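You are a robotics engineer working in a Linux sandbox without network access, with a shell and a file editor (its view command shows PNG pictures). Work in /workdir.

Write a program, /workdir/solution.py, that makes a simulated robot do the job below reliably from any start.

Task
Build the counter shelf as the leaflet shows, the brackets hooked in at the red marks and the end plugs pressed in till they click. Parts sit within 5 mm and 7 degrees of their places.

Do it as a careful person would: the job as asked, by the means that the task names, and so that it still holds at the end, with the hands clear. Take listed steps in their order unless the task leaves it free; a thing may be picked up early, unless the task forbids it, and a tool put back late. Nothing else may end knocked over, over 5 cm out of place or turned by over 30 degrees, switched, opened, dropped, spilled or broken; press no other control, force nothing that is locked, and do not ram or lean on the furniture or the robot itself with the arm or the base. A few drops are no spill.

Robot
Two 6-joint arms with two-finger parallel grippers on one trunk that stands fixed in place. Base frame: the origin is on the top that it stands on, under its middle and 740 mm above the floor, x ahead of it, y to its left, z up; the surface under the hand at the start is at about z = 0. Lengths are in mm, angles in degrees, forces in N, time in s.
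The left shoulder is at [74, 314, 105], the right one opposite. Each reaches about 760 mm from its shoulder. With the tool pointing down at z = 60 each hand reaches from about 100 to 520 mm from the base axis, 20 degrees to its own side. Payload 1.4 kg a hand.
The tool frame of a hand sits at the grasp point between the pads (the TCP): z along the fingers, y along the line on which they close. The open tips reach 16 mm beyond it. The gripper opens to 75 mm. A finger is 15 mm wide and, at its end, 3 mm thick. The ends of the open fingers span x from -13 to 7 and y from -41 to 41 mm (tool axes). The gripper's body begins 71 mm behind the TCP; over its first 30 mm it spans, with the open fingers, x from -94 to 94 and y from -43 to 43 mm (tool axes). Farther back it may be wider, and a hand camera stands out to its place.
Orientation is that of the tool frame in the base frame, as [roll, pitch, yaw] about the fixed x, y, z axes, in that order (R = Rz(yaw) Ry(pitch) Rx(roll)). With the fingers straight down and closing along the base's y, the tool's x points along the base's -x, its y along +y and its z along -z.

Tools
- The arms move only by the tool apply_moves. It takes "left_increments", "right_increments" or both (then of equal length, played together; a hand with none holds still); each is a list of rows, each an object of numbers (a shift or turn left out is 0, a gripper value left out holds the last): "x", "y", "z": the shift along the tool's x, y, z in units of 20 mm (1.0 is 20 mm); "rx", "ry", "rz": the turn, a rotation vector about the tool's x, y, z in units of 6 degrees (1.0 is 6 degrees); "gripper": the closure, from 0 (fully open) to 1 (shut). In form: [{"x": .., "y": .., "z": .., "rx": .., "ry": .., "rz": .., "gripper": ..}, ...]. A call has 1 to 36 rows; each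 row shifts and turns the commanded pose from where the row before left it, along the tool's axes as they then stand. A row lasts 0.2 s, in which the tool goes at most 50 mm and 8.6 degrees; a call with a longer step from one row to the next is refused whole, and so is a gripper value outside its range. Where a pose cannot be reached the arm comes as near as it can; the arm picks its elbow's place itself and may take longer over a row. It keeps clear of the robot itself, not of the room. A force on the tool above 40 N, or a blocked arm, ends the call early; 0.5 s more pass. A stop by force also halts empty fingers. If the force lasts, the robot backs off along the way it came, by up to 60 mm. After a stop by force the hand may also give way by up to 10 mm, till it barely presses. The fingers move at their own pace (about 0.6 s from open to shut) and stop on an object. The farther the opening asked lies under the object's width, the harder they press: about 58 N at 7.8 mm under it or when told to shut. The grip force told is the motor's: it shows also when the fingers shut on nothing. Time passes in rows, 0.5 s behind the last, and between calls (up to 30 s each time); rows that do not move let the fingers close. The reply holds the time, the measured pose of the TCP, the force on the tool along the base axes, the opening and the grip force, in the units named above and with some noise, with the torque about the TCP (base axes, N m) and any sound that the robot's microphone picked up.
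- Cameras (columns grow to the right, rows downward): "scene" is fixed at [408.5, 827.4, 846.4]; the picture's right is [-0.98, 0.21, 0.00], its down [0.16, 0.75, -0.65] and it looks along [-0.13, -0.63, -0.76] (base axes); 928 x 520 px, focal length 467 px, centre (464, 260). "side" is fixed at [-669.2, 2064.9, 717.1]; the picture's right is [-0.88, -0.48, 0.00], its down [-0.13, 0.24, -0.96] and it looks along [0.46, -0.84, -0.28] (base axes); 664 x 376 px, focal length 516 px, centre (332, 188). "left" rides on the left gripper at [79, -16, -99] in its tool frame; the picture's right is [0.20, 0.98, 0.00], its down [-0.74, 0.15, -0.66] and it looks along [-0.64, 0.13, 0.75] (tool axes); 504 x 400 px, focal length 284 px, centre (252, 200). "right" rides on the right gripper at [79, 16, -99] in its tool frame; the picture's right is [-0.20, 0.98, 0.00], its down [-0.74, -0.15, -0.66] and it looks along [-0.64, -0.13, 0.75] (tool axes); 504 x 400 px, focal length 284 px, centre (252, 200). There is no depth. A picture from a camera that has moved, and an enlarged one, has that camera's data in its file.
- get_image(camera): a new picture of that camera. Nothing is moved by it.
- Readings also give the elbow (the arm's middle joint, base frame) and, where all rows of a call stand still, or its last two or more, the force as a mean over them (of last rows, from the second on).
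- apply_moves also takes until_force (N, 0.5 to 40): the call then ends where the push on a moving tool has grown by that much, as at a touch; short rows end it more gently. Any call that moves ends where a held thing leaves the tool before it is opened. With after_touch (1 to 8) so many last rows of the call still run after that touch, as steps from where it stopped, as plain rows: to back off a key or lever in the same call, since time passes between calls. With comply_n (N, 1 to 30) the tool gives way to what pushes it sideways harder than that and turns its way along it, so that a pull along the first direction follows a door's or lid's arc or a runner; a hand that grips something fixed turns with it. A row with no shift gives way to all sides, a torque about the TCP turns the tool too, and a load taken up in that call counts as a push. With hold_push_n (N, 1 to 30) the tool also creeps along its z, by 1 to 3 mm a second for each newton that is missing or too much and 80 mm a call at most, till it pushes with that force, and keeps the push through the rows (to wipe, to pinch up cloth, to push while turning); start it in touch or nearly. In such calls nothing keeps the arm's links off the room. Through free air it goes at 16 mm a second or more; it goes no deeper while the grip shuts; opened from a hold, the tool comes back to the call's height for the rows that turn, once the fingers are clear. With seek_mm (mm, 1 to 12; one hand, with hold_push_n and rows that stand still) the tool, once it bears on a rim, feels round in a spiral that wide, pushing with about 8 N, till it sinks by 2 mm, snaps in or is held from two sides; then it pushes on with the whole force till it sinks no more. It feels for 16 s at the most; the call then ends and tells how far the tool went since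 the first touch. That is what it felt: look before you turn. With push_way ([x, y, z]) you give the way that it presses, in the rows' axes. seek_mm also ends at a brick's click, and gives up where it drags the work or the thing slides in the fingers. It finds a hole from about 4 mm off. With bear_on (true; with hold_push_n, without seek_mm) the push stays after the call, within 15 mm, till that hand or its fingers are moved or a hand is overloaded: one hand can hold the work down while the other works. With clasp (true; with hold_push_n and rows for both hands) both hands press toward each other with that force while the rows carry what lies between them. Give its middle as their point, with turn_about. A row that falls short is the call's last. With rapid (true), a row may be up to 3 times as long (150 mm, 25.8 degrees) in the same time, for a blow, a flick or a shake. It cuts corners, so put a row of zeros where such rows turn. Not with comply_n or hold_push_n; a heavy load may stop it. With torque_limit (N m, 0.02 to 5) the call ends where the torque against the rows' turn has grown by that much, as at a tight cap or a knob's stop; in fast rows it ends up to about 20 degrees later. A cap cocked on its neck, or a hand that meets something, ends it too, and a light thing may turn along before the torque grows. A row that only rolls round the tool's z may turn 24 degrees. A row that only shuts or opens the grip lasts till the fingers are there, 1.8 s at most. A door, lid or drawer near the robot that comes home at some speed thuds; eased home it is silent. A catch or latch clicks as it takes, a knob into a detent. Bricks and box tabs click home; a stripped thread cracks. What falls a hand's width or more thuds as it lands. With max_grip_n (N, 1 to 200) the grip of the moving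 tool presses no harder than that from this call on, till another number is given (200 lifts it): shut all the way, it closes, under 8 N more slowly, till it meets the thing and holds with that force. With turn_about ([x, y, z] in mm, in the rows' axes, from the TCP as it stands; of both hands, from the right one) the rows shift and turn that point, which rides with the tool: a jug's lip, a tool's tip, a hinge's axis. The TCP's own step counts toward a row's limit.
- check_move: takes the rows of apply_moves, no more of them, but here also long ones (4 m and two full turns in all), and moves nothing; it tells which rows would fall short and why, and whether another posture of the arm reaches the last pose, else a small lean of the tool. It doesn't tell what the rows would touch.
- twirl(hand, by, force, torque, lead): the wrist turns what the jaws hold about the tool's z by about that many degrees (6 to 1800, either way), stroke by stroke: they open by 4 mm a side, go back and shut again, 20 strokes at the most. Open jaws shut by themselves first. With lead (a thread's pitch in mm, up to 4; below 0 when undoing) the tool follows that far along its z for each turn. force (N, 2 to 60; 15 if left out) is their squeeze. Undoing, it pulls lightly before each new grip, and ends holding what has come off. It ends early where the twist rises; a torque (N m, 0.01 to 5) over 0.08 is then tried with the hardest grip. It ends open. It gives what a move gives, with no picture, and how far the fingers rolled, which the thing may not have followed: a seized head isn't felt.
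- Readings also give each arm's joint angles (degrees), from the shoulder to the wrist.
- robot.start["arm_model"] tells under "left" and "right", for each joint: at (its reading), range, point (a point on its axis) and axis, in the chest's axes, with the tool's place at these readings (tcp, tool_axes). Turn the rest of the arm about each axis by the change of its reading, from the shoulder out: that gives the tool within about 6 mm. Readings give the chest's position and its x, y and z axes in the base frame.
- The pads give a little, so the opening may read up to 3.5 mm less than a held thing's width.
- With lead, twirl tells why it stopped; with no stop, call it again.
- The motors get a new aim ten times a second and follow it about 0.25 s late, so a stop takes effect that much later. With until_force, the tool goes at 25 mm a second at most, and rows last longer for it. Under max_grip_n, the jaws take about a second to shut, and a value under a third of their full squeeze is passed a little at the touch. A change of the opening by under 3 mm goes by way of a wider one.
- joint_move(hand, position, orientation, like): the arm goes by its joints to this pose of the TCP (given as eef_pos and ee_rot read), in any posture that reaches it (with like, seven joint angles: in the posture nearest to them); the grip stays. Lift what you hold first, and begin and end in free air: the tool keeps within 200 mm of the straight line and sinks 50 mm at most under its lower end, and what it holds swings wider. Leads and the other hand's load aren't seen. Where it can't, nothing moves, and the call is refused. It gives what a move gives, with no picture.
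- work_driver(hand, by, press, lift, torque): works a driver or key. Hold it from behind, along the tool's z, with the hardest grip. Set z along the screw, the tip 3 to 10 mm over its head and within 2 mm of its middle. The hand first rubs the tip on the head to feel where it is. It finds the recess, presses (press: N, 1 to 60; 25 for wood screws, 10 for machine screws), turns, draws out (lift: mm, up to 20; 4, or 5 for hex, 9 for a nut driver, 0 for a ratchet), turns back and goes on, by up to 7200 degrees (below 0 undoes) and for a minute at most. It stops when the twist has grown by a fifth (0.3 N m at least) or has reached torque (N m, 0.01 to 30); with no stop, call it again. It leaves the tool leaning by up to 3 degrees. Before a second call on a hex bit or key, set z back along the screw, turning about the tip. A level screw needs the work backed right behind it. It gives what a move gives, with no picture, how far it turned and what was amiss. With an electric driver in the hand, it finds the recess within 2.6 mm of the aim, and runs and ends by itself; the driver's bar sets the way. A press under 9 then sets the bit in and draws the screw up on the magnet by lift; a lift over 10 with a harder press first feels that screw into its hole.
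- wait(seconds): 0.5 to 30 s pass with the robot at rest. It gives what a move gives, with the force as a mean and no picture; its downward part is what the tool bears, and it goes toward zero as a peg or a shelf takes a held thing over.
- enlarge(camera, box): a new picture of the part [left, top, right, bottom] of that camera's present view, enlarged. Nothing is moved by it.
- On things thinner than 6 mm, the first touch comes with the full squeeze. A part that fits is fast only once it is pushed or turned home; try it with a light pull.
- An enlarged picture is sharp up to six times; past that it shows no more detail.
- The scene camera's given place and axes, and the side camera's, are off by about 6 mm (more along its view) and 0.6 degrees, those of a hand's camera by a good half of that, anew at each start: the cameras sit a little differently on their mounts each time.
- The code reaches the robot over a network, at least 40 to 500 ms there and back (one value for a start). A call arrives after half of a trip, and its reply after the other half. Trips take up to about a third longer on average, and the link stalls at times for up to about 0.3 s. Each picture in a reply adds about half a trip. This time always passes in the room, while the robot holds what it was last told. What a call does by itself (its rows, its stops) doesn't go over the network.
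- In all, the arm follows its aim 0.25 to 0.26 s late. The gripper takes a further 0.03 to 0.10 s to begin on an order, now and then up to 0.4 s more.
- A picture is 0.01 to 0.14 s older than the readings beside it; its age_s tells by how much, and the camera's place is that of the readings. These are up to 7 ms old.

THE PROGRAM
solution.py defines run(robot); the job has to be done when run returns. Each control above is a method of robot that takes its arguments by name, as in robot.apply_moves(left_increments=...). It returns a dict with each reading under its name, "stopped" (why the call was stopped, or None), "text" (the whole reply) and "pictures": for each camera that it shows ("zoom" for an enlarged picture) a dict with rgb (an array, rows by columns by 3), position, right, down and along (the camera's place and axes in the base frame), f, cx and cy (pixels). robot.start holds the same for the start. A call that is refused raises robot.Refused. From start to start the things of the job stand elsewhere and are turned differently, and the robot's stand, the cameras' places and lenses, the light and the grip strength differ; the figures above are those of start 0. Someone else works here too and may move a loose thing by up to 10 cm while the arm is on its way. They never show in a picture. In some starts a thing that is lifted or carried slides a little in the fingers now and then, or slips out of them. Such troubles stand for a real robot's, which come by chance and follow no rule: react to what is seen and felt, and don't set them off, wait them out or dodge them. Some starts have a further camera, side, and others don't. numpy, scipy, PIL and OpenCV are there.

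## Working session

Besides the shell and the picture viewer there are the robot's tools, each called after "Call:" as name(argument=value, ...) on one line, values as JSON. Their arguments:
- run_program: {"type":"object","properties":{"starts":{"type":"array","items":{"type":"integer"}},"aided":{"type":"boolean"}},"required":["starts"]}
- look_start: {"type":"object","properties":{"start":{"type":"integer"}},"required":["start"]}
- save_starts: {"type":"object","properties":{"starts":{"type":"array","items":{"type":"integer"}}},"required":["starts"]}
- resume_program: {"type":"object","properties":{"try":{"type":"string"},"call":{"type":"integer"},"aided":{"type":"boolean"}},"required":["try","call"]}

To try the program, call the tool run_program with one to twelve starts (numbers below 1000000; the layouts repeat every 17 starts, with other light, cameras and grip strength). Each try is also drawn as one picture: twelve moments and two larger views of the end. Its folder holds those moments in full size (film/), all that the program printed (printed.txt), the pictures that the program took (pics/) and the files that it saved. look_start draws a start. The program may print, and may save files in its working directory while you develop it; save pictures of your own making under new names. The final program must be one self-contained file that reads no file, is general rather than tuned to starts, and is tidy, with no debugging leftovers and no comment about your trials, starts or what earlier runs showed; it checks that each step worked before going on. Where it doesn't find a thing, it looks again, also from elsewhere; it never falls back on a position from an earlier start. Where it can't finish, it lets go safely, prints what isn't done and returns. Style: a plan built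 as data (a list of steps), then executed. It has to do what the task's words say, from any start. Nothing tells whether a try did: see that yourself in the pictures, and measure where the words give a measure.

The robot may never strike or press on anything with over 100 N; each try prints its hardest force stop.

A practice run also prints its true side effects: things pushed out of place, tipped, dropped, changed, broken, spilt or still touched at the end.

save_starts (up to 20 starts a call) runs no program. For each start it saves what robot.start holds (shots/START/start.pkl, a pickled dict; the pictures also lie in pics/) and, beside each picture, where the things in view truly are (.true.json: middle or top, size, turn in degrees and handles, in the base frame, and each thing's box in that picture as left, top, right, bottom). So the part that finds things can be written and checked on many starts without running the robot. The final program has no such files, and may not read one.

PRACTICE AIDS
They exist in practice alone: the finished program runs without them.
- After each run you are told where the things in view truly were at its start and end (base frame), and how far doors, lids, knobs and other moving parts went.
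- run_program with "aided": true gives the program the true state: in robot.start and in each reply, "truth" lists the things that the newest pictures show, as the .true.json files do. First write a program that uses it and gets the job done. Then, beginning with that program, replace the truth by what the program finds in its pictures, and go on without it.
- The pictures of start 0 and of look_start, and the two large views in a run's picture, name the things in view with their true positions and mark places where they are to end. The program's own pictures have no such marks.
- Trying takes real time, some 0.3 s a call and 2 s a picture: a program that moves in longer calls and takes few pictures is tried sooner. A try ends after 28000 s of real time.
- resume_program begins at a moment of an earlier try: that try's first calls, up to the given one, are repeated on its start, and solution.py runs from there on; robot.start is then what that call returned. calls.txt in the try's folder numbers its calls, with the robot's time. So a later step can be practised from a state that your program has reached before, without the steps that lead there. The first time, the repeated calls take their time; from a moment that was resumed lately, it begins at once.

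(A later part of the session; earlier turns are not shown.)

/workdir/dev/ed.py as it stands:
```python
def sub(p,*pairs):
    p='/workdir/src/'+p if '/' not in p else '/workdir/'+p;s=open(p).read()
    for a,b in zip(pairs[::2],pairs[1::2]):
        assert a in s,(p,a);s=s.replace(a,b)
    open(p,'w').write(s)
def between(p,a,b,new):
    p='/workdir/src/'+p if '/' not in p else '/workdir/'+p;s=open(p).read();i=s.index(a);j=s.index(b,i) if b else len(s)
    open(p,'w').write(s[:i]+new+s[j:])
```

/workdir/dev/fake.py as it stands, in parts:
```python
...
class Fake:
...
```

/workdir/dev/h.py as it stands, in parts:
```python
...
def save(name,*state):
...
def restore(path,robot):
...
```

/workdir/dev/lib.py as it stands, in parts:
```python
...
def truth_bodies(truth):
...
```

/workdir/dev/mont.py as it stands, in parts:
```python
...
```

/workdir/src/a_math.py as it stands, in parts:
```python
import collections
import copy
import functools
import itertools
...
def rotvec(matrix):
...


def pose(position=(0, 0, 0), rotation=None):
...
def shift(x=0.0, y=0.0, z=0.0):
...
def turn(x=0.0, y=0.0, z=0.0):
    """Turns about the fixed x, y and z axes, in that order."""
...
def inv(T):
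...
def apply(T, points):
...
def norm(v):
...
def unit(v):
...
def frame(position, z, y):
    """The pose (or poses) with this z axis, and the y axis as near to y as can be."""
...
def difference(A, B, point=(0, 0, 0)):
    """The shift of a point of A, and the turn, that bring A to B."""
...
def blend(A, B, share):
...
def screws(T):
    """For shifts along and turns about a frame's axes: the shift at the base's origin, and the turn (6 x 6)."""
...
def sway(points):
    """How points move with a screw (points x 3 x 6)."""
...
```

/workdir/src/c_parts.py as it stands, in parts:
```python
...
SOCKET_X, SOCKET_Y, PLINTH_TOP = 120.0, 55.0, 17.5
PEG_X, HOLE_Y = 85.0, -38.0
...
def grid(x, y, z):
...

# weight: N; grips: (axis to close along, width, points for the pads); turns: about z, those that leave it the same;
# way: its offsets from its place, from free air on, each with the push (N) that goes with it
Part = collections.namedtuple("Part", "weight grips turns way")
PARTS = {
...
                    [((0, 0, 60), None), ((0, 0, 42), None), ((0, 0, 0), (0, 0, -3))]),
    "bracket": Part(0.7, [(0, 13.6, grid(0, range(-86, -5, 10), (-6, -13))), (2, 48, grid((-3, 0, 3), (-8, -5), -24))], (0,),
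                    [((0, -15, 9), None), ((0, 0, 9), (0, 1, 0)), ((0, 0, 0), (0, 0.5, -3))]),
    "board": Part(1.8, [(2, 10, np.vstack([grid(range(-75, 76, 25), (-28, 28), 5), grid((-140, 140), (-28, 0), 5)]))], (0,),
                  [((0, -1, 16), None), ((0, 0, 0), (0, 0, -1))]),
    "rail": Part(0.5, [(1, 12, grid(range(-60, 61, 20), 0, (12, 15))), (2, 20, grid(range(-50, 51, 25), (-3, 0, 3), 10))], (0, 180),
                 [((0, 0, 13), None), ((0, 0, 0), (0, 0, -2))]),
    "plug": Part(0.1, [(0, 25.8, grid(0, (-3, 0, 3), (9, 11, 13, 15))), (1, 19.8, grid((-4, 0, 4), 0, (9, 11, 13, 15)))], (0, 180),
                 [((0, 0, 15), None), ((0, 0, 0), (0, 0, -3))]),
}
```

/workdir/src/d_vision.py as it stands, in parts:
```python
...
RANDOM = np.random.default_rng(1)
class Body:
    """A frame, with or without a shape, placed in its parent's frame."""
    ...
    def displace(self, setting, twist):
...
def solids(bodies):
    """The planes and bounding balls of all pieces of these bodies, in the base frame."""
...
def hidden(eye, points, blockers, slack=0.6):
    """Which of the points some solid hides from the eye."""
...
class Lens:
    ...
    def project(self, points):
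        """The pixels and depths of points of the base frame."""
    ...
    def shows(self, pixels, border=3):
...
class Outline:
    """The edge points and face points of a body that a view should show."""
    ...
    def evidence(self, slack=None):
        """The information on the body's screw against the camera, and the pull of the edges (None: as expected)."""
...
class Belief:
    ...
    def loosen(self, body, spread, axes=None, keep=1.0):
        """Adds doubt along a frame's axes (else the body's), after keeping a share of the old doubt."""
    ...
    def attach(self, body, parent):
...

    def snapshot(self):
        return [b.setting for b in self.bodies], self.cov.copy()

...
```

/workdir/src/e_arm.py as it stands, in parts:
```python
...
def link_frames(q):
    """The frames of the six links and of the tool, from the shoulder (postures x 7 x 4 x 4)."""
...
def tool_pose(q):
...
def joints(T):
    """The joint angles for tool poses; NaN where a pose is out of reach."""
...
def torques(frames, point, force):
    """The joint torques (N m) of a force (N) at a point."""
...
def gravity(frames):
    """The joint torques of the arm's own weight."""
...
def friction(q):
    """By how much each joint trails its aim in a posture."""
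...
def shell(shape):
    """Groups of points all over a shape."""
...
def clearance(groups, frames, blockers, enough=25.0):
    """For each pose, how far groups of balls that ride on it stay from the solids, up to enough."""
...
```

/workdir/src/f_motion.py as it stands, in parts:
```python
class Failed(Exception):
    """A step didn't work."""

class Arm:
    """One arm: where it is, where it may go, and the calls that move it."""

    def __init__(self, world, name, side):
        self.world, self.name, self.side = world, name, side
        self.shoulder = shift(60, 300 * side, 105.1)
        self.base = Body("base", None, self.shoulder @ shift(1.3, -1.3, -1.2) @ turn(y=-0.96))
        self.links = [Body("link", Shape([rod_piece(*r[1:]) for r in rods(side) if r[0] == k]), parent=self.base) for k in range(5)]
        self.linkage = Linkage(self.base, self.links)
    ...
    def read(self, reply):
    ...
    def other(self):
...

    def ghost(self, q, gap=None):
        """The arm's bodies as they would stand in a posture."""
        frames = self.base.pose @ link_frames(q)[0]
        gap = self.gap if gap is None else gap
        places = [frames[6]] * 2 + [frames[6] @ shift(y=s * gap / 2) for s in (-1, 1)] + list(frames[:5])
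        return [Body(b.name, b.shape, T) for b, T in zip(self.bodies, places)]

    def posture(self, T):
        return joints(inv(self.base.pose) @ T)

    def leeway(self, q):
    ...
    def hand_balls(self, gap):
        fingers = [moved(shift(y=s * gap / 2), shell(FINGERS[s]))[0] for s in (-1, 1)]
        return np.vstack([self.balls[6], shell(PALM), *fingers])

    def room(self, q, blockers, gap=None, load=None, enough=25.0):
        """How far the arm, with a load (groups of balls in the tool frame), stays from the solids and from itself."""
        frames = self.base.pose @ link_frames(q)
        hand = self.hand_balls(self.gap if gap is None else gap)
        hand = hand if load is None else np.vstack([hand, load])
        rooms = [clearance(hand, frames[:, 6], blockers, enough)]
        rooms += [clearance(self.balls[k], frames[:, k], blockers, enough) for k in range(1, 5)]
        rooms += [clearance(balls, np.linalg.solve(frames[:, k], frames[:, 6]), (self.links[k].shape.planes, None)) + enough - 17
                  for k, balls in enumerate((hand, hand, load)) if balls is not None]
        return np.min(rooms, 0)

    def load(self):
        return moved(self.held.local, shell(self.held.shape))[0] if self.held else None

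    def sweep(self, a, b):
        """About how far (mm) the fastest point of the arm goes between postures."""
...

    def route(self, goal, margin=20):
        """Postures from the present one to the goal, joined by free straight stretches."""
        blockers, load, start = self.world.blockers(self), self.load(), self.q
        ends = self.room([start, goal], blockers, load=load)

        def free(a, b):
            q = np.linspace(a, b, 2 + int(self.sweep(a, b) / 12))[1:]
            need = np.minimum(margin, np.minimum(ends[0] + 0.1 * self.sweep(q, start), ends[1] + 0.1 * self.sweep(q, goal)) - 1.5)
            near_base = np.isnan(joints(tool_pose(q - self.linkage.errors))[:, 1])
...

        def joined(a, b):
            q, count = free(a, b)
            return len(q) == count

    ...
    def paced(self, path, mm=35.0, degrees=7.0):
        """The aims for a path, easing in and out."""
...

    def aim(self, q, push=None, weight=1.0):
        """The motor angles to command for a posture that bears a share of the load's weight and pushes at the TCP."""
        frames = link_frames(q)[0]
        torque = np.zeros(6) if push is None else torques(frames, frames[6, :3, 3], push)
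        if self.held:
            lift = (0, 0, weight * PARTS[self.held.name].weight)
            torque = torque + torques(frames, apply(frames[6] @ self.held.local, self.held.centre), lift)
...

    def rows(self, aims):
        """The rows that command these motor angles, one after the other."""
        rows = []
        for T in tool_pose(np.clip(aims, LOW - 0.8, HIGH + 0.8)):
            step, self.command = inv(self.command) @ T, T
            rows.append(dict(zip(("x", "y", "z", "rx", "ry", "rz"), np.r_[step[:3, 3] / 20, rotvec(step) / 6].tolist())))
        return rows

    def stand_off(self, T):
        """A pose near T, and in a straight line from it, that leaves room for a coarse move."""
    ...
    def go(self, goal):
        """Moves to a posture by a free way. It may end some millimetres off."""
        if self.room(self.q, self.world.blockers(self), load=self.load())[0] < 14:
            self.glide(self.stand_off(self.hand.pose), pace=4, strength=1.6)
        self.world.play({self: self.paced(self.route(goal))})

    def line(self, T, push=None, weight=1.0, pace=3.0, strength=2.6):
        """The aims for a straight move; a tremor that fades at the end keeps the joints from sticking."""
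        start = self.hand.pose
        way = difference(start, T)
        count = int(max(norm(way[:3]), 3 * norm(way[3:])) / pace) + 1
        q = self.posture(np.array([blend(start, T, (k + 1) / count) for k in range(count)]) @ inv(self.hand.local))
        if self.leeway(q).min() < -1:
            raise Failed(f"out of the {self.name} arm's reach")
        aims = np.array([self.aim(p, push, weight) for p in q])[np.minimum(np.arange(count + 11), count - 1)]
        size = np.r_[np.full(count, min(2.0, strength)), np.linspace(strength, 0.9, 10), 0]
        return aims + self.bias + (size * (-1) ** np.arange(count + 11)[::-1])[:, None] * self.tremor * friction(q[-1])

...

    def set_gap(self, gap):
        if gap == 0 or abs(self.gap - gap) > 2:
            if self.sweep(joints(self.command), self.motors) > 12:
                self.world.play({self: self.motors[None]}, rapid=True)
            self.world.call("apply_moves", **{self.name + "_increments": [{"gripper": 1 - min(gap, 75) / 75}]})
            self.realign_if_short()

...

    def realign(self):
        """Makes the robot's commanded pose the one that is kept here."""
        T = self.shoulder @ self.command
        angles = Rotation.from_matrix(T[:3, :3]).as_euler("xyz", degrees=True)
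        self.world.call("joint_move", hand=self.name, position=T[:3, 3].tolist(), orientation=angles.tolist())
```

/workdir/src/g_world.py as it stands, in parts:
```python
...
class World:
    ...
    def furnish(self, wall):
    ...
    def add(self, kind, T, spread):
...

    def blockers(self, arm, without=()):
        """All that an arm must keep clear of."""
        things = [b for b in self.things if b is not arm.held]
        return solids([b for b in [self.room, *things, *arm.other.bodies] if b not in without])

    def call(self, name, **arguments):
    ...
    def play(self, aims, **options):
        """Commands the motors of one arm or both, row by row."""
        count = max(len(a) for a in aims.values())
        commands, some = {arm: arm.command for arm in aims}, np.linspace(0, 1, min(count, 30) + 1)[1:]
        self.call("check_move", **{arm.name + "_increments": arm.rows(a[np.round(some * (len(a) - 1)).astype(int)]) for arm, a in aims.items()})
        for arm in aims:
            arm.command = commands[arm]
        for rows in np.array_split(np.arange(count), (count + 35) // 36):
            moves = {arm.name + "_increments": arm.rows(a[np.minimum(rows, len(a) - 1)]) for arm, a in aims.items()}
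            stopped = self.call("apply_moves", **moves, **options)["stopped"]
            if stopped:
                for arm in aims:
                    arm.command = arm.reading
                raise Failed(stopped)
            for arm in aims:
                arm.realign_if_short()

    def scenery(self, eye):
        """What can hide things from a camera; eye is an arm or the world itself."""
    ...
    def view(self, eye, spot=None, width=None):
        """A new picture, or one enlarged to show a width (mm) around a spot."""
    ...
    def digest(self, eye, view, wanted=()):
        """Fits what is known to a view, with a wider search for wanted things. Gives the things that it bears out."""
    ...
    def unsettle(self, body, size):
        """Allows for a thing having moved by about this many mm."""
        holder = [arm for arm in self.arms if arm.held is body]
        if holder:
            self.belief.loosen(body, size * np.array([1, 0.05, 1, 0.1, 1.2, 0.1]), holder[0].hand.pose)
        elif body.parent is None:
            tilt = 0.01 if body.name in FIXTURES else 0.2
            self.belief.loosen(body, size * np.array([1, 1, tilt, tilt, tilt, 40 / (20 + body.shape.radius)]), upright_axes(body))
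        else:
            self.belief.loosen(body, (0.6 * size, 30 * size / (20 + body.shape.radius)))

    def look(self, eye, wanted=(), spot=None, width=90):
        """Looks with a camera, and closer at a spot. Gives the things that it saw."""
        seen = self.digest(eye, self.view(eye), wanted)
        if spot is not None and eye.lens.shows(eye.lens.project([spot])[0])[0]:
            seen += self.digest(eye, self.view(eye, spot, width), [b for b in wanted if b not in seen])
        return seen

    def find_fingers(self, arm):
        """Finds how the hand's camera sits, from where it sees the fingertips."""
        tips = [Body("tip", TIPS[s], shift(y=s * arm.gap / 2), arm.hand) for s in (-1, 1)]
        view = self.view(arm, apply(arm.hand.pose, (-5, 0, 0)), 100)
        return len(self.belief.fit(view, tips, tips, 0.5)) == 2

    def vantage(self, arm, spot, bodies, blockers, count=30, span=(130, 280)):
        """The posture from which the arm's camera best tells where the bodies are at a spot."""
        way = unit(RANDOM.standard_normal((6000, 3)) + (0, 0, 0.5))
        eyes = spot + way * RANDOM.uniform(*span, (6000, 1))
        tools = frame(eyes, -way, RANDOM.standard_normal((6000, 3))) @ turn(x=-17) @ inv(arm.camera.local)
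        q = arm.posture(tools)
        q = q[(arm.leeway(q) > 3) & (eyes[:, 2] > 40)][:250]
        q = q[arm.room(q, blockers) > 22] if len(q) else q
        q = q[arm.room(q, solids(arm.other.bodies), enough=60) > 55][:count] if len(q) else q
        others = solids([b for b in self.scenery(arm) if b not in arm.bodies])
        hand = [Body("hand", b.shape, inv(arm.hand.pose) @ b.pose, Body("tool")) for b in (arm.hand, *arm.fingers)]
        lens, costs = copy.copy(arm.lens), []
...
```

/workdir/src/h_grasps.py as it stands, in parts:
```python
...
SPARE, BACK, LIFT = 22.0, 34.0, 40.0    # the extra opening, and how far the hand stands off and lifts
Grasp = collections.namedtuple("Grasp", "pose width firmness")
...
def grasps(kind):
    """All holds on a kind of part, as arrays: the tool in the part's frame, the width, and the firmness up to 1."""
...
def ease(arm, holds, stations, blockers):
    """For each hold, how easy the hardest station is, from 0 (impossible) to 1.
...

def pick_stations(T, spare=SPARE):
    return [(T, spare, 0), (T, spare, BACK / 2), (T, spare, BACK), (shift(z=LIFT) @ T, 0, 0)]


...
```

```bash
cd /workdir; export OMP_NUM_THREADS=1
python3 - <<'E'
exec(open('/workdir/dev/ed.py').read())
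between('c_parts.py','# weight: N;',None,'''# weight: N; grips: (axis to close along, width, points for the pads); turns: about z, those that leave it the same;
# keys: the points that must line up, to within slack; way: its offsets from its place, from free air on,
# each with the push (N) at its end and how near to it the keys must come
Part = collections.namedtuple("Part", "weight grips turns keys slack way")
PARTS = {
    "upright": Part(2.2, [(0, 26.2, grid(0, 0, range(80, 221, 20))), (1, 20, grid(0, 0, range(80, 221, 35)))], (0,),
                    grid((-13, 13), 0, (0, 30)), (1.5, 1.5, 7),
                    [((0, 0, 62), 0, 0), ((0, 0, 38), (0, 0, -0.5), 8), ((0, 0, 0), (0, 0, -4), 3.5)]),
    "bracket": Part(0.7, [(0, 13.6, grid(0, range(-96, -5, 10), (-6, -13))), (2, 48, grid((-8, -6, 0, 6, 8), (-7, -4), -24))], (0,),
                    grid(0, 9, (-8, -40)), (0.7, 3, 1.8),
                    [((0, -15, 9), 0, 0), ((0, 0, 9), (0, 1, 0), 4), ((0, 0, 0), (0, 0.5, -4), 3)]),
    "board": Part(1.8, [(2, 10, np.vstack([grid(range(-75, 76, 25), (-34, -24, 24, 34), 5), grid((-145, 145), (-34, -15, 10), 5)]))], (0,),
                  grid((-120, 120), (-48, 48), 0), (2.5, 3, 5),
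                  [((0, -7, 17), 0, 0), ((0, 0, 15), (0, 0.7, 0), 7), ((0, 0, 0), (0, 0.3, -2.5), 3.5)]),
    "rail": Part(0.5, [(1, 12, grid(range(-60, 61, 20), 0, (12, 15))), (2, 20, grid(range(-50, 51, 25), (-8, -6, 0, 6, 8), 10))], (0, 180),
                 grid((-PEG_X, PEG_X), 0, -8), (1.3, 1.3, 3.5),
                 [((0, 0, 14), 0, 0), ((0, 0, 0), (0, 0, -3), 2.5)]),
    "plug": Part(0.1, [(0, 25.8, grid(0, (-3, 0, 3), (7, 10, 13, 15))), (1, 19.8, grid((-4, 0, 4), 0, (7, 10, 13, 15)))], (0, 180),
                 grid((-8, 8), 0, -10), (1.1, 1.1, 3),
                 [((0, 0, 15), 0, 0), ((0, 0, 2), (0, 0, -2), 4)]),
}
''')
sub('d_vision.py','''    def snapshot(self):''','''    def spreads(self, body, base, points):
        """The largest spread of a body's points against a base body, along each of the body's axes."""
        J = body.pose[:3, :3].T @ sway(apply(body.pose, points)) @ self.screws(body, base)
        return np.sqrt(((J @ self.cov) * J).sum(2).max(0))

    def snapshot(self):''')
between('f_motion.py','    def route(','        def joined','''    def height(self, q, load):
        """The lowest point of the hand and its load."""
        balls = np.vstack([self.hand_balls(self.gap)] + ([] if load is None else [load])).reshape(-1, 4)
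        T = self.base.pose @ tool_pose(q)
        return (T[:, 2, :3] @ balls[:, :3].T - balls[:, 3]).min(1) + T[:, 2, 3]

    def route(self, goal, margin=22, high=100):
        """Postures from the present one to the goal, joined by free straight stretches that keep high."""
        blockers, load, start = self.world.blockers(self), self.load(), self.q
        ends, lows = self.room([start, goal], blockers, load=load), self.height([start, goal], load)

        def free(a, b):
            q = np.linspace(a, b, 2 + int(self.sweep(a, b) / 12))[1:]
            gone = np.column_stack([self.sweep(q, start), self.sweep(q, goal)])
            bad = self.room(q, blockers, load=load) < np.minimum(margin, (ends + 0.1 * gone).min(1) - 1.5)
            bad |= self.height(q, load) < np.minimum(high, (lows + 0.15 * gone).min(1) - 12)
            bad |= np.isnan(joints(tool_pose(q - self.linkage.errors))[:, 1])
            return q[:np.append(bad, True).argmax()], len(q)

''')
between('f_motion.py','    def aim(','    def rows(','''    def aim(self, q, push=0):
        """The motor angles to command for a posture, bearing the load and pushing at its middle, else at the TCP."""
        frames = link_frames(q)[0]
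        point = apply(frames[6] @ self.held.local, self.held.centre) if self.held else frames[6, :3, 3]
        force = np.add(push, (0, 0, PARTS[self.held.name].weight if self.held else 0))
        return q - self.linkage.errors - (FLEX + DROOP) * gravity(frames) + GIVE * torques(frames, point, force)

''')
between('f_motion.py','    def line(','    def set_gap','''    def line(self, T, push=0, pace=3.0, strength=2.6, fade=10):
        """The aims for a straight move that ends with a push. A fading tremor keeps the joints from sticking."""
        start = self.hand.pose
        way = difference(start, T)
        count = int(max(norm(way[:3]), 3 * norm(way[3:])) / pace) + 1
        q = self.posture(np.array([blend(start, T, (k + 1) / count) for k in range(count)]) @ inv(self.hand.local))
        if self.leeway(q).min() < -1:
            raise Failed(f"out of the {self.name} arm's reach")
        aims, limit = np.array([self.aim(p) for p in q]), friction(q[-1])
        lead = 0.6 * np.clip(q - self.q, -limit, limit)
        pushing = np.linspace(aims[-1], self.aim(q[-1], push), 5 if np.any(push) else 1)
        aims = np.vstack([aims + lead, pushing[1:], pushing[[-1] * (fade + 1)]])
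        size = np.r_[np.full(len(aims) - fade - 1, min(2.0, strength)), np.linspace(strength, 0.9, fade), 0]
        return aims + self.bias + (size * (-1) ** np.arange(len(aims))[::-1])[:, None] * self.tremor * limit

    def glide(self, T, **options):
        self.world.play({self: self.line(T, **options)}, rapid=True)
        return difference(self.hand.pose, T)

    def hover(self, T, **options):
        """Glides to a pose in free air, and learns from how far off it ends."""
        miss = self.glide(T, **options)
        self.bias = np.clip(0.9 * self.bias + 0.45 * (self.posture(T @ inv(self.hand.local)) - self.q), -2, 2)
        return miss

''')
between('f_motion.py','    def realign(self)',None,'''    def realign(self):
        """Makes the robot's commanded pose and the one kept here the same again."""
        self.command = tool_pose(self.aim(self.q))
        T = self.shoulder @ self.command
        angles = Rotation.from_matrix(T[:3, :3]).as_euler("xyz", degrees=True)
        self.world.call("joint_move", hand=self.name, position=T[:3, 3].tolist(), orientation=angles.tolist())
''')
sub('f_motion.py','''        self.world.play({self: self.paced(self.route(goal))})
''','''        self.world.play({self: self.paced(self.route(goal))})
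        self.bias *= 0.4
''')
sub('g_world.py','''            arm.command = commands[arm]
''','''            arm.command = commands[arm]
        if "fall short" in self.text:
            raise Failed(self.text)
''')
between('g_world.py','    def look(','    def find_fingers','''    def look(self, eye, wanted=(), spots=(), width=90):
        """Looks with a camera, and closer at some spots. Gives the things that it saw."""
        seen = self.digest(eye, self.view(eye), wanted) if eye is not self or not len(spots) else []
        blockers = solids([b for b in self.scenery(eye) if b not in wanted])
        for spot in spots:
            if eye.lens.shows(eye.lens.project([spot])[0])[0] and not hidden(eye.camera.pose[:3, 3], spot[None], blockers, 25)[0]:
                seen += self.digest(eye, self.view(eye, spot, width), [b for b in wanted if b not in seen and eye is not self])
        return seen

''')
between('h_grasps.py','def pick_stations',None,'''def grip_stations(T):
    return [(T, SPARE, back) for back in (0, BACK / 2, BACK)]


def way_in(kind, place):
    """The part's poses on its way to its place."""
    return [place @ shift(*offset) for offset, _, _ in PARTS[kind].way]


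def pick_ease(arm, holds, part):
    stations = grip_stations(part.pose) + [(shift(z=LIFT) @ part.pose, 0, 0)]
    return ease(arm, holds, stations, arm.world.blockers(arm, [part, *arm.other.bodies]))


def place_ease(arm, holds, kind, place, without=()):
    """For each of the part's equal turns, and each hold."""
    blockers = arm.world.blockers(arm, [*without, *arm.other.bodies])
    places = [place @ turn(z=angle) for angle in PARTS[kind].turns]
    return np.array([ease(arm, holds, [(W, 0, 0) for W in way_in(kind, T)] + grip_stations(T), blockers) for T in places])


def some_of(scores, count):
    """The indices of a varied lot of high scores."""
    order = np.argsort(-scores - 0.35 * RANDOM.random(len(scores)))
    return order[scores[order] > 0][:count]


class Meetings:
    """Ways to pass a part from hand to hand in the air."""

    def __init__(self, world, part, holds):
        self.world, self.part, self.holds = world, part, holds
        self.blockers = solids([world.room] + [b for b in world.things if b is not part])
        T = frame(RANDOM.uniform((120, -220, 170), (400, 220, 500), (5000, 3)), *RANDOM.standard_normal((2, 5000, 3)))
        T = T @ shift(*-part.centre)
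        self.places = T[clearance(shell(part.shape), T, self.blockers, 60) > 55][:2000]

    def reach(self, arm, index):
        return np.array([arm.leeway(arm.posture(self.places @ G)) for G in self.holds.pose[index]])

    def rate(self, arm, own, others):
        """For the arm's holds against the other arm's: how well the two go together, from 0 to 1."""
        holds, common = self.holds, (self.reach(arm, own) > 10) * 1.0 @ (self.reach(arm.other, others) > 10).T
        room = np.zeros(common.shape)
        for row, k in enumerate(own):
            hand = solids(arm.hand_at(holds.pose[k], holds.width[k] + SPARE) + arm.hand_at(holds.pose[k], holds.width[k])[2:])
            for width in np.unique(holds.width[others]):
                some = (common[row] > 1) & (holds.width[others] == width)
                balls, G = arm.other.hand_balls(width + SPARE), holds.pose[others[some]]
                room[row, some] = clearance(balls, G, hand)
        return np.where(room > 7, 0.7 * np.sqrt(abs(room) / 25) + 0.3 * np.minimum(1, common / 25), 0)

    def place(self, arm, own, other):
        """Where the part can be while the arm and the other one have these holds, or None."""
        pair, holds = ((arm, own), (arm.other, other)), self.holds
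        slack = np.minimum(*(self.reach(a, [k])[0] for a, k in pair))
        for T in self.places[some_of((slack > 7) * (np.minimum(slack, 25) / 25 + 1 - self.places[:, 2, 3] / 600), 25)]:
            postures = [a.posture(np.array([T @ holds.pose[k] @ shift(z=-b) for b in (0, BACK / 2, BACK, BACK + 15)])) for a, k in pair]
            if all(a.leeway(q).min() > 4 and a.room(q, self.blockers, holds.width[k] + SPARE).min() > 22
                   and a.room(q, solids(a.other.ghost(p[0], holds.width[j])), holds.width[k] + SPARE).min() > 6
                   and a.room(q, solids(a.other.ghost(p[0])[4:]), enough=40).min() > 35
                   and a.room(q, solids([Body("part", self.part.shape, T)]), hand=False).min() > 15
                   for (a, k), (_, j), q, p in zip(pair, pair[::-1], postures, postures[::-1])):
                return T


# A leg of a part's journey: the arm takes it with a grasp, where it lies (at is None) or from the other hand
Leg = collections.namedtuple("Leg", "arm grasp at")


def journey(world, part, place):
    """The best way to bring a part to a place: (merit, legs, the place in the turn that suits)."""
    holds, holder = grasps(part.name), world.holder(part)
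    if holder:
        holds = Grasp(*(np.concatenate([[own], rest]) for own, rest in zip((inv(part.local), holder.gap + 0.5, 1), holds)))
    starts, ends, turns = {}, {}, {}
    for arm in world.arms:
        starts[arm] = 1.0 * (np.arange(len(holds.pose)) == 0) * (arm is holder) if holder else pick_ease(arm, holds, part)
        placing = place_ease(arm, holds, part.name, place, [part])
        ends[arm], turns[arm] = placing.max(0), np.array(PARTS[part.name].turns)[placing.argmax(0)]

    def merit(easy, weight=1.0):
        return np.where(easy > 0, weight * easy + 0.5 * holds.firmness, -99)

    def result(value, *legs):
        arm, k, _ = legs[-1]
        return value, [Leg(a, Grasp(*(h[k] for h in holds)), at) for a, k, at in legs], place @ turn(z=turns[arm][k])

    found = [(0, None, None)]
    for arm in world.arms:
        value = merit(starts[arm]) + merit(ends[arm], 1.5) + 10
        found.append(result(value.max(), (arm, value.argmax(), None)))
    if max(f[0] for f in found) < 12.3:
        meetings = Meetings(world, part, holds)
        for arm in world.arms:
            first, last = some_of(merit(starts[arm]), 30), some_of(merit(ends[arm.other], 1.5), 50)
            if len(first) and len(last):
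                rating = meetings.rate(arm, first, last)
                value = (merit(starts[arm])[first, None] + merit(ends[arm.other], 1.5)[last] + rating + 7.8) * (rating > 0)
                for i, j in zip(*np.unravel_index(some_of(value.ravel(), 12), value.shape)):
                    at = meetings.place(arm, first[i], last[j])
                    if at is not None:
                        found.append(result(value[i, j], (arm, first[i], None), (arm.other, last[j], at)))
                        break
    if max(f[0] for f in found) < 11:
        for arm in world.arms:
            first, last = some_of(merit(starts[arm]), 20), some_of(merit(ends[arm], 1.5), 20)
            if len(first) and len(last):
                middle = some_of(0.3 * holds.firmness, 200)
                before, after = (np.where(rating > 0, rating + value[:, None], -99) for rating, value in (
                    (meetings.rate(arm, first, middle), merit(starts[arm])[first]), (meetings.rate(arm, last, middle), merit(ends[arm], 1.5)[last])))
                value = before.max(0) + after.max(0) + 0.5 * holds.firmness[middle] + 5.3
                for m in some_of(value, 12):
                    i, j = first[before[:, m].argmax()], last[after[:, m].argmax()]
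                    at = [meetings.place(arm, k, middle[m]) for k in (i, j)]
                    if at[0] is not None and at[1] is not None:
                        found.append(result(value[m], (arm, i, None), (arm.other, middle[m], at[0]), (arm, j, at[1])))
                        break
    return max(found, key=lambda f: f[0])
''')
between('f_motion.py','    def ghost','    def posture','''    def hand_at(self, T, gap):
        """The hand's bodies as they would stand at a pose."""
        places = [T, T] + [T @ shift(y=s * min(gap, 75) / 2) for s in (-1, 1)]
        return [Body(b.name, b.shape, place) for b, place in zip(self.bodies, places)]

    def ghost(self, q, gap=None):
        """The arm's bodies as they would stand in a posture."""
        frames = self.base.pose @ link_frames(q)[0]
        return self.hand_at(frames[6], self.gap if gap is None else gap) + [Body(b.name, b.shape, T) for b, T in zip(self.links, frames)]

''')
sub('f_motion.py','load=None, enough=25.0)','load=None, enough=25.0, hand=True)','''        hand = self.hand_balls(self.gap if gap is None else gap)
        hand = hand if''','''        hand = self.hand_balls(self.gap if gap is None else gap) if hand else self.balls[6]
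        hand = hand if''','shift(y=s * gap / 2), shell','shift(y=s * min(gap, 75) / 2), shell')
sub('g_world.py','''    def blockers(self''','''    def holder(self, body):
        return next((arm for arm in self.arms if arm.held is body), None)

    def blockers(self''','''        holder = [arm for arm in self.arms if arm.held is body]
        if holder:''','''        if self.holder(body):''','holder[0].hand.pose','self.holder(body).hand.pose')
E
cat > src/i_skills.py <<'E'
# ---------------------------------------------------------------------------
# Handling the parts
# ---------------------------------------------------------------------------

def note(*words):
    pass


def park(arm):
    if arm.sweep(arm.q, arm.rest) > 40:
        arm.go(arm.rest)


def approach(arm, T):
    """Moves coarsely to near a pose; the other arm makes way if it must."""
    goal = arm.posture(arm.stand_off(T))
    if not arm.other.held and arm.room(goal, solids(arm.other.bodies), load=arm.load(), enough=70)[0] < 65:
        park(arm.other)
        goal = arm.posture(arm.stand_off(T))
    try:
        arm.go(goal)
    except Failed:
        if arm.other.held or arm.other.sweep(arm.other.q, arm.other.rest) < 40 or arm.empty():
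            raise
        park(arm.other)
        arm.go(goal)


def reach_for(arm, part, grasp):
    """Brings the open fingers round a part, by sight."""
    world = arm.world
    arm.set_gap(grasp.width + SPARE)
    approach(arm, part.pose @ grasp.pose @ shift(z=-BACK))
    world.unsettle(part, 2)
    for attempt in range(3):
        if part not in world.look(arm, [part]):
            raise Lost(part)
        miss = difference(part.pose @ grasp.pose @ shift(z=8 - BACK), arm.hand.pose)
        note("pre", miss)
        if attempt and norm(miss[:3]) < 5:
            break
        arm.hover(part.pose @ grasp.pose @ shift(z=8 - BACK), pace=4)
    for attempt in range(3):
        miss = arm.hover(part.pose @ grasp.pose)
        note("at", miss)
        if norm(miss[:3]) < 2.2 + 0.5 * attempt:
            break


def grip(arm, part, grasp):
    """Shuts the fingers on a part. It then lies flat between the pads, about where it was."""
    belief = arm.world.belief
    arm.set_gap(0)
    note("gap", arm.gap)
    if not -4 < arm.gap - grasp.width < 2.5:
        arm.set_gap(grasp.width + SPARE)
        arm.glide(arm.hand.pose @ shift(z=-BACK), pace=4, strength=2)
        raise Failed(f"the {part.name} wasn't between the fingers")
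    off = inv(part.pose @ grasp.pose) @ arm.hand.pose
    belief.attach(part, arm.hand)
    part.local = inv(grasp.pose @ shift(off[0, 3], 0, off[2, 3]) @ turn(y=rotvec(off)[1]))
    belief.loosen(part, (1.5, 0.2, 1.5, 0.3, 1.5, 0.3), arm.hand.pose, keep=0)
    arm.held = part


def let_go(arm):
    arm.held = None
    arm.set_gap(arm.gap + SPARE)
    note("back", arm.glide(arm.hand.pose @ shift(z=-BACK), pace=4, strength=2, fade=4))


def check_hold(arm):
    """Sees how the part lies in the fingers now."""
    arm.world.unsettle(arm.held, 3)
    before = arm.held.local
    if arm.empty() or arm.held not in arm.world.look(arm, [arm.held]):
        raise Failed(f"the {arm.held.name} slipped")
    note("slid", difference(inv(before), inv(arm.held.local)))


def pick(arm, part, grasp):
    reach_for(arm, part, grasp)
    grip(arm, part, grasp)
    note("lift", arm.glide(shift(z=LIFT) @ arm.hand.pose, pace=4, strength=2.2, fade=4))
    check_hold(arm)


def hand_over(leg, part):
    taker, giver = leg.arm, leg.arm.other
    approach(giver, leg.at @ inv(part.local))
    check_hold(giver)
    note("offer", giver.hover(leg.at @ inv(part.local), pace=5, fade=6))
    reach_for(taker, part, leg.grasp)
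    grip(taker, part, leg.grasp)
    giver.held = None
    taker.world.play({arm: arm.aim(arm.q)[None] for arm in (taker, giver)}, rapid=True)
    let_go(giver)
    check_hold(taker)
    park(giver)


def site(step, supports):
    """Where a step's part belongs, from the parts that bear it."""
    T = supports[0].pose
    if len(supports) == 2:
        U = supports[1].pose
        up = T[:3, 2] + U[:3, 2]
        along = unit(U[:3, 3] - T[:3, 3])
        T = frame((T[:3, 3] + U[:3, 3]) / 2, up - (up @ along) * along, np.cross(up, along))
    return T @ shift(*step.offset)


class Fitting:
    """Puts the part in a hand into its place, watched by all cameras that see it."""

    def __init__(self, arm, step, supports, place):
        self.arm, self.world, self.part, self.step, self.supports = arm, arm.world, arm.held, step, supports
        self.spec, self.turn = PARTS[step.kind], turn(z=180 * ((inv(site(step, supports)) @ place)[0, 0] < 0))
        self.eyes = [arm, arm.world]

    def goal(self, stage):
        return site(self.step, self.supports) @ self.turn @ shift(*self.spec.way[stage][0]) if stage is not None \
            else site(self.step, self.supports) @ self.turn

    def tool(self, stage):
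        return self.goal(stage) @ inv(self.part.local)

    def miss(self, stage):
        """How far the key points are from a stage of the way, along the part's axes."""
        return abs(apply(inv(self.goal(stage)) @ self.part.pose, self.spec.keys) - self.spec.keys).max(0)

    def spots(self):
        return apply(self.goal(None), self.step.spots)

    def look(self):
        bodies = [self.part, *self.supports]
        return [b for eye in self.eyes for b in self.world.look(eye, bodies, self.spots())]

    def doubt(self):
        return np.max([self.world.belief.spreads(self.part, b, self.spec.keys) for b in self.supports], 0)

    def call_watcher(self):
        """Brings the other hand's camera to where it sees most."""
        arm, watcher, world = self.arm, self.arm.other, self.world
        ghosts = [b for k in range(len(self.spec.way)) for b in arm.ghost(arm.posture(self.tool(k)))]
        ghosts += arm.ghost(arm.posture(self.tool(None) @ shift(z=-BACK)), 75)
        for q in world.vantages(watcher, self.spots(), [self.part, *self.supports], ghosts)[:3]:
            with contextlib.suppress(Failed):
                watcher.go(q)
                self.eyes = [watcher, arm, world]
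                return

    def line_up(self, offset):
        for attempt in range(7):
            self.arm.hover(self.goal(0) @ shift(*offset) @ inv(self.part.local), fade=10 if attempt < 3 else 16)
            if attempt < 2 or attempt % 2:
                self.look()
            miss = abs(apply(inv(self.goal(0) @ shift(*offset)) @ self.part.pose, self.spec.keys) - self.spec.keys).max(0)
            note("miss", miss, "doubt", self.doubt())
            if (miss < np.array(self.spec.slack) * (1 + 0.1 * attempt)).all():
                return

    def push_in(self):
        """Follows the way. Where it is held up, it comes back out and gives False."""
        for stage, (_, push, near) in list(enumerate(self.spec.way))[1:]:
            self.arm.glide(self.tool(stage), push=self.goal(None)[:3, :3] @ push, pace=2, strength=2.3, fade=7)
            self.world.unsettle(self.part, 1)
            self.look()
            note("stage", stage, self.miss(stage), self.arm.force)
            if self.miss(stage).max() > near:
                for back in range(stage - 1, -1, -1):
                    self.arm.glide(self.tool(back), pace=2, strength=2.3, fade=5)
                return False
        return True

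    def run(self):
        arm, world = self.arm, self.world
        approach(arm, self.tool(0))
        check_hold(arm)
        for body in self.supports:
            world.unsettle(body, 0.7)
        self.look()
        note("first", self.miss(0), "doubt", self.doubt())
        for attempt in range(5):
            if arm.other not in self.eyes and (attempt or (self.doubt() > 0.45 * np.array(self.spec.slack)).any()):
                self.call_watcher()
                self.look()
            self.line_up(RANDOM.standard_normal(3) * np.minimum(self.spec.slack, 1.5) * 0.25 * max(0, attempt - 1))
            if self.push_in():
                break
        else:
            raise Failed(f"the {self.step.name} doesn't go in")
        world.belief.attach(self.part, self.supports[0])
        self.part.pose = self.goal(None)
        world.belief.loosen(self.part, (0.8, 0.5), keep=0)
        let_go(arm)
        world.unsettle(self.part, 1.5)
        self.look()
        note("final", self.miss(None), difference(self.part.pose, self.goal(None)))
E
cat > src/k_plan.py <<'E'
# ---------------------------------------------------------------------------
# The plan
# ---------------------------------------------------------------------------

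# on: the steps whose parts bear this one; offset: its place from them; spots: what to watch, from its place
Step = collections.namedtuple("Step", "name kind on offset spots")
FOOT, HOOKS, ENDS, PEGS, STEM = grid(0, 0, 56), grid(0, -5, -15), grid((-120, 120), -10, 5), grid((-PEG_X, PEG_X), 0, 4), grid(0, 0, 5)
PLAN = [
    Step("left upright", "upright", ["plinth"], (-SOCKET_X, SOCKET_Y, PLINTH_TOP), FOOT),
    Step("right upright", "upright", ["plinth"], (SOCKET_X, SOCKET_Y, PLINTH_TOP), FOOT),
    Step("lower left bracket", "bracket", ["left upright"], (0, -10, 102), HOOKS),
    Step("lower right bracket", "bracket", ["right upright"], (0, -10, 102), HOOKS),
    Step("lower board", "board", ["lower left bracket", "lower right bracket"], (0, -50, 0), ENDS),
    Step("lower rail", "rail", ["lower board"], (0, HOLE_Y, 10), PEGS),
    Step("upper left bracket", "bracket", ["left upright"], (0, -10, 230), HOOKS),
    Step("upper right bracket", "bracket", ["right upright"], (0, -10, 230), HOOKS),
    Step("upper board", "board", ["upper left bracket", "upper right bracket"], (0, -50, 0), ENDS),
    Step("upper rail", "rail", ["upper board"], (0, HOLE_Y, 10), PEGS),
    Step("left plug", "plug", ["left upright"], (0, 0, 280), STEM),
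    Step("right plug", "plug", ["right upright"], (0, 0, 280), STEM),
]


def choose(world, step, place, built):
    """The loose part that is best brought to a place, and its journey."""
    parts = [b for b in world.things if b.name == step.kind and b not in built.values()]
    parts = [b for b in parts if world.holder(b)] or sorted(parts, key=lambda b: norm(b.middle - place[:3, 3]))
    best = (0,)
    for part in parts:
        if best[0] < 13:
            merit, legs, turned = journey(world, part, place)
            note(part.middle, merit, [leg.arm.name for leg in legs or []])
            best = max(best, (merit, part, legs, turned), key=lambda b: b[0])
    if best[0] <= 0:
        raise Failed(f"no way to bring a {step.kind} there")
    return best[1:]


def do_step(world, step, built):
    supports = [built[name] for name in step.on]
    part, legs, place = choose(world, step, site(step, supports), built)
    for leg in legs:
        note("leg", leg.arm.name, leg.grasp.pose[:3, 3], leg.grasp.pose[:3, 2], leg.grasp.pose[:3, 0], leg.grasp.width, leg.grasp.firmness)
        if leg.at is not None:
            hand_over(leg, part)
        elif not leg.arm.held:
            pick(leg.arm, part, leg.grasp)
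    Fitting(leg.arm, step, supports, place).run()
    built[step.name] = part
    for arm in (leg.arm.other, leg.arm):
        park(arm)
E
python3 - <<'E'
exec(open('/workdir/dev/ed.py').read())
sub('a_math.py','import collections\n','import collections\nimport contextlib\n')
sub('f_motion.py','''class Arm:''','''class Lost(Failed):
    """A thing isn't where it was."""


class Arm:''','''    def load(self):''','''    def empty(self):
        """Whether the fingers have shut on nothing."""
        return self.gap < 5

    def load(self):''')
between('g_world.py','    def vantage(',None,'''    def vantages(self, arm, spots, bodies, ghosts=(), count=30, span=(130, 300)):
        """Postures from which the arm's camera tells where the bodies are at some spots, the best first."""
        spot, way = np.mean(spots, 0), unit(RANDOM.standard_normal((6000, 3)) + (0, 0, 0.5))
        eyes = spot + way * RANDOM.uniform(*span, (6000, 1))
        tools = frame(eyes, -way, RANDOM.standard_normal((6000, 3))) @ turn(x=-17) @ inv(arm.camera.local)
        q = arm.posture(tools)
        q = q[(arm.leeway(q) > 3) & (eyes[:, 2] > 60)][:300]
        q = q[arm.room(q, self.blockers(arm), enough=30) > 27] if len(q) else q
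        q = q[arm.room(q, solids([*arm.other.bodies, *ghosts]), enough=55) > 50][:count] if len(q) else q
        others = solids([b for b in self.scenery(arm) if b not in arm.bodies])
        lens, costs = copy.copy(arm.lens), []
        for T in arm.base.pose @ tool_pose(q):
            lens.camera = Body("camera", None, T @ arm.camera.local)
            hand = arm.hand_at(T, arm.gap)
            hiding = [np.vstack(pair) for pair in zip(others, solids(hand[:1] + hand[2:]))]
            cost = 0.0
            for body in bodies:
                at_spot = screws(shift(*min(spots, key=lambda s: norm(s - body.middle))))
                info = at_spot.T @ Outline(lens, body, hiding, 120).evidence()[0] @ at_spot
                spread = np.diag(np.linalg.inv(info + np.eye(6) / 4))
                cost += spread[:3].sum() + 0.5 * spread[3:].sum()
            costs.append(cost)
        return q[np.argsort(np.array(costs) * (1 + arm.sweep(q, arm.q) / 3000))]
''')
E
cat > dev/t1.py <<'E'
exec(open('/workdir/dev/lib.py').read())
from fake import Fake
note=lambda *a:None
def setup(n,move=True):
    W=World(Fake(n))
    for b in truth_bodies(json.load(open(f'/workdir/shots/truth{n}.json'))): W.add(b.name,b.pose,(1,1))
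    c=np.mean([b.middle for b in W.things if 'tray' in b.name],0);W.furnish(c[0]+250)
    if not any(b.name=='leaflet' for b in W.things): W.add('leaflet',shift(c[0]+130,c[1])@turn(z=-90),(1,1))
    for a in W.arms: a.linkage.angles=a.rest;a.linkage.displace(a.linkage.errors,0)
    P=[b for b in W.things if b.name=='plinth'][0]
    if move: P.pose=shift(c[0]-63,c[1]-np.clip(c[1],-40,40))@turn(z=-90)
    return W,{'plinth':P}
if __name__=='__main__':
  for n in sys.argv[1:]:
    W,built=setup(int(n.strip('s')),'s' not in n);out=f'{n:3}';t=time.time()
    for step in PLAN:
        sup=[built[k] for k in step.on]
        try: part,legs,place=choose(W,step,site(step,sup),built);out+=' '+step.kind[:2]+':'+''.join(l.arm.name[0].upper() for l in legs).ljust(3)
        except Failed as e:
            out+=' '+step.kind[:2]+':---';place=site(step,sup);part=([b for b in W.things if b.name==step.kind and b not in built.values()] or [W.add(step.kind,place,(1,1))])[0]
        part.pose=place;built[step.name]=part
    print(out,round(time.time()-t),flush=True)
E
(timeout 550 python3 dev/t1.py 7s 7 0 1 2 3 4 5 6 > /tmp/a.txt 2>&1 &  timeout 550 python3 dev/t1.py 8 9 11 12 13 14 15 16 > /tmp/b.txt 2>&1; wait; cat /tmp/a.txt /tmp/b.txt)
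```

```text
7s  up:R   up:L   br:L   br:R   bo:LR  ra:L   br:L   br:--- bo:RL  ra:R   pl:--- pl:RLR 11
7   up:R   up:L   br:L   br:R   bo:L   ra:L   br:L   br:--- bo:RLR ra:R   pl:--- pl:--- 11
0   up:R   up:L   br:L   br:L   bo:RL  ra:R   br:L   br:R   bo:LR  ra:--- pl:L   pl:--- 13
1   up:R   up:L   br:L   br:R   bo:L   ra:L   br:RLR br:--- bo:RLR ra:R   pl:--- pl:RLR 14
2   up:R   up:L   br:L   br:L   bo:L   ra:L   br:RL  br:LR  bo:RLR ra:R   pl:L   pl:--- 13
3   up:R   up:L   br:L   br:R   bo:L   ra:L   br:L   br:RL  bo:RLR ra:RL  pl:L   pl:--- 8
4   up:R   up:L   br:L   br:L   bo:LR  ra:L   br:L   br:R   bo:RLR ra:R   pl:L   pl:--- 11
5   up:R   up:L   br:L   br:R   bo:L   ra:L   br:--- br:--- bo:RL  ra:R   pl:L   pl:--- 7
6   up:R   up:L   br:L   br:R   bo:L   ra:L   br:RLR br:--- bo:RLR ra:RL  pl:L   pl:R   9
8   up:R   up:L   br:L   br:R   bo:R   ra:R   br:RLR br:--- bo:LRL ra:LR  pl:LRL pl:RLR 16
9   up:R   up:L   br:L   br:R   bo:L   ra:L   br:L   br:R   bo:RLR ra:RLR pl:LRL pl:LRL 14
11  up:L   up:R   br:L   br:R   bo:R   ra:RL  br:L   br:R   bo:LRL ra:LR  pl:L   pl:RLR 7
12  up:R   up:L   br:L   br:R   bo:L   ra:L   br:L   br:R   bo:RLR ra:R   pl:L   pl:--- 9
13  up:R   up:L   br:L   br:R   bo:L   ra:L   br:L   br:R   bo:RL  ra:RL  pl:--- pl:R   6
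14  up:L   up:R   br:L   br:R   bo:L   ra:L   br:L   br:RL  bo:RLR ra:R   pl:LRL pl:--- 6
15  up:L   up:R   br:L   br:R   bo:LRL ra:R   br:L   br:R   bo:R   ra:LR  pl:L   pl:RLR 12
16  up:R   up:L   br:L   br:R   bo:L   ra:L   br:L   br:R   bo:RLR ra:R   pl:LRL pl:--- 9
```

```bash
cd /workdir; cat > solution.py <<'E'
exec(open('/workdir/dev/h.py').read())
def main(robot):
    W,built=restore('/workdir/runs/022_start7/ck_3.pkl',robot)
    for k in (3,4,5,6):
        step=PLAN[k];note('=====',step.name)
        do_step(W,step,built);save(k+1,W,built)
E
cat > dev/lg.sh <<'E'
#!/bin/bash
# lg.sh run [pattern-to-drop]
grep -v "^ *\(File\|\^\|~\)\|${2:-  pic\|  mv}" /workdir/runs/$1*/log.txt -h | cut -c1-${W:-200}
E
chmod +x dev/lg.sh
```

```text
(no output)
```

Call:
resume_program(try="022_start7", call=196)

```text
start 7: the program ran to its end; ended at 428 s after 60 calls; force stops 0; side effects: cs board is still touched; picture: runs/023_start7/film.png
truly, at the start (base frame, mm): shelf plinth middle [296.0, 70.0, 35.0], turned -90.0 degrees; slotted upright middle [381.0, 330.0, 28.0], turned -90.0 degrees; hook bracket middle [313.0, 383.0, 35.0], turned -90.0 degrees; hook bracket middle [468.0, 383.0, 35.0], turned -90.0 degrees; shelf board middle [381.0, 490.0, 56.0], turned -180.0 degrees; front rail middle [401.0, 433.0, 24.0], turned 0.0 degrees; slotted upright middle [379.0, -201.0, 28.0], turned -90.0 degrees; hook bracket middle [353.0, -127.0, 7.0], turned -30.0 degrees; hook bracket middle [466.0, -254.0, 35.0], turned -90.0 degrees; shelf board middle [379.0, -361.0, 56.0], turned 0.0 degrees; front rail middle [399.0, -304.0, 24.0], turned 0.0 degrees; end plug middle [147.0, 396.0, 12.0], turned 160.0 degrees; end plug middle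 [244.0, -308.0, 20.0], turned -90.0 degrees; shelf parts tray middle [379.0, -279.0, 21.0], turned -90.0 degrees; shelf parts tray middle [381.0, 408.0, 21.0], turned -90.0 degrees; counter shelf leaflet middle [512.0, 70.0, 133.0], turned -90.0 degrees
truly, at the end (base frame, mm): shelf plinth middle [296.0, 70.0, 35.0], turned -90.0 degrees; slotted upright middle [350.0, -50.0, 158.0], turned -90.0 degrees; hook bracket middle [292.0, 190.0, 98.0], turned -90.0 degrees; hook bracket middle [468.0, 383.0, 35.0], turned -90.0 degrees; shelf board middle [340.0, 92.0, 461.0], turned 114.0 degrees; front rail middle [401.0, 433.0, 24.0], turned 0.0 degrees; slotted upright middle [349.0, 190.0, 158.0], turned -90.0 degrees; hook bracket middle [353.0, -127.0, 7.0], turned -30.0 degrees; hook bracket middle [292.0, -51.0, 98.0], turned -90.0 degrees; shelf board middle [379.0, -361.0, 56.0], turned 0.0 degrees; front rail middle [399.0, -304.0, 24.0], turned 0.0 degrees; end plug middle [147.0, 396.0, 12.0], turned 160.0 degrees; end plug middle [244.0, -308.0, 20.0], turned -90.0 degrees; shelf parts tray middle [379.0, -279.0, 21.0], turned -90.0 degrees; teal t-shirt middle [161.0, -669.0, 44.0], its own corners (two of the hem, then the upper outer ends) [[173.0, -738.0, 1.0], [169.0, -528.0, 9.0], [222.0, -615.0, 1.0], [212.0, -654.0, 1.0]], the middle of its top edge [234.0, -599.0, 1.0], 14% lying open
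```

```bash
cd /workdir; dev/lg.sh 023
```

```text
  331 c196 ===== lower right bracket
  331 c196 [352.7 -127.1 7.1] 0 []
  331 c196 [465.8 -254.5 35.5] 13.46 ['right']
  331 c196 leg right [0.0 -69.0 -7.8] [0.0 0.5 -0.9] [0.0 -0.9 -0.5] 13.60 0.96
  337 c200 pre [-2.7 -1.9 32.0 -0.1 -0.4 -0.2]
  342 c203 pre [-1.4 -1.4 -0.2 -0.1 0.9 0.0]
  348 c205 at [0.9 0.6 -0.4 -0.0 -0.2 0.1]
  349 c206 gap 12.70
  353 c208 lift [-1.2 0.1 -0.1 -0.1 0.5 0.1]
  353 c209 slid [0.0 0.2 0.1 0.1 0.1 0.1]
  360 c212 slid [-0.1 -1.0 0.3 -0.2 0.1 -0.2]
  360 c214 first [0.3 16.6 1.0] doubt [0.4 0.2 0.4]
  368 c220 miss [0.7 0.6 0.3] doubt [0.3 0.2 0.3]
  374 c224 stage 1 [0.3 0.2 0.7] [0.4 0.7 0.7]
  379 c228 stage 2 [0.6 0.2 0.2] [-0.1 -0.5 1.4]
  385 c231 back [-0.9 -0.3 -0.2 -0.5 0.3 -0.1]
  385 c234 final [0.5 0.6 0.2] [0.8 0.6 0.0 -0.9 1.3 0.0]
  394 c238 CHECKPOINT 4 cpu 5.43
  394 c238 ===== lower board
  394 c238 [381.2 490.0 55.4] 10.63 ['left', 'right']
  394 c238 [379.0 -360.7 55.8] 10.11 ['right', 'left', 'right']
  394 c238 leg left [79.6 -37.9 5.0] [-0.8 0.6 0.0] [0.6 0.8 0.0] 10 0.61
  400 c242 pre [-4.9 0.8 28.5 0.2 0.2 0.2]
  406 c245 pre [0.5 -1.6 0.1 -0.7 0.5 -0.2]
  411 c247 at [-0.2 0.3 -0.2 -0.0 -0.1 -0.0]
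  412 c248 gap 8.70
  416 c250 lift [0.4 -0.3 2.7 -0.0 -0.0 -0.0]
  416 c251 slid [-0.1 -0.5 0.1 -0.1 -0.1 0.3]
  416 c251 leg right [-144.0 -39.9 5.0] [-0.2 1.0 0.0] [1.0 0.2 0.0] 10 0.31
  427 c256 Traceback (most recent call last):
    do_step(W,step,built);save(k+1,W,built)
    hand_over(leg, part)
    check_hold(giver)
    raise Failed(f"the {arm.held.name} slipped")
prog.Failed: the board slipped

  427 c256 END cpu 9.17
```

```bash
cd /workdir; grep "  pic" runs/023*/log.txt | tail -5; python3 dev/mont.py 2 0 1 $(ls runs/023_start7/o/???.jpg | tail -4)
```

```text
  385 c234   pic71 scene 0.2s pli0.8 upr0.9 bra0.9 bra0.9 rai0.9 rig0.7
  400 c242   pic72 left 0.3s bra0.6 *boa0.8 rai0.8 lef0.6
  406 c245   pic73 left 0.1s bra0.6 *boa0.9 rai0.9 lef0.7
  416 c251   pic74 left 0.4s bra0.8 rai0.8 lef0.8 *boa0.9
  427 c256   pic75 left 0.6s upr0.7 bra0.6 bra0.7 boa0.8 rai0.8 plu0.7 rig0.6 MISS board
```

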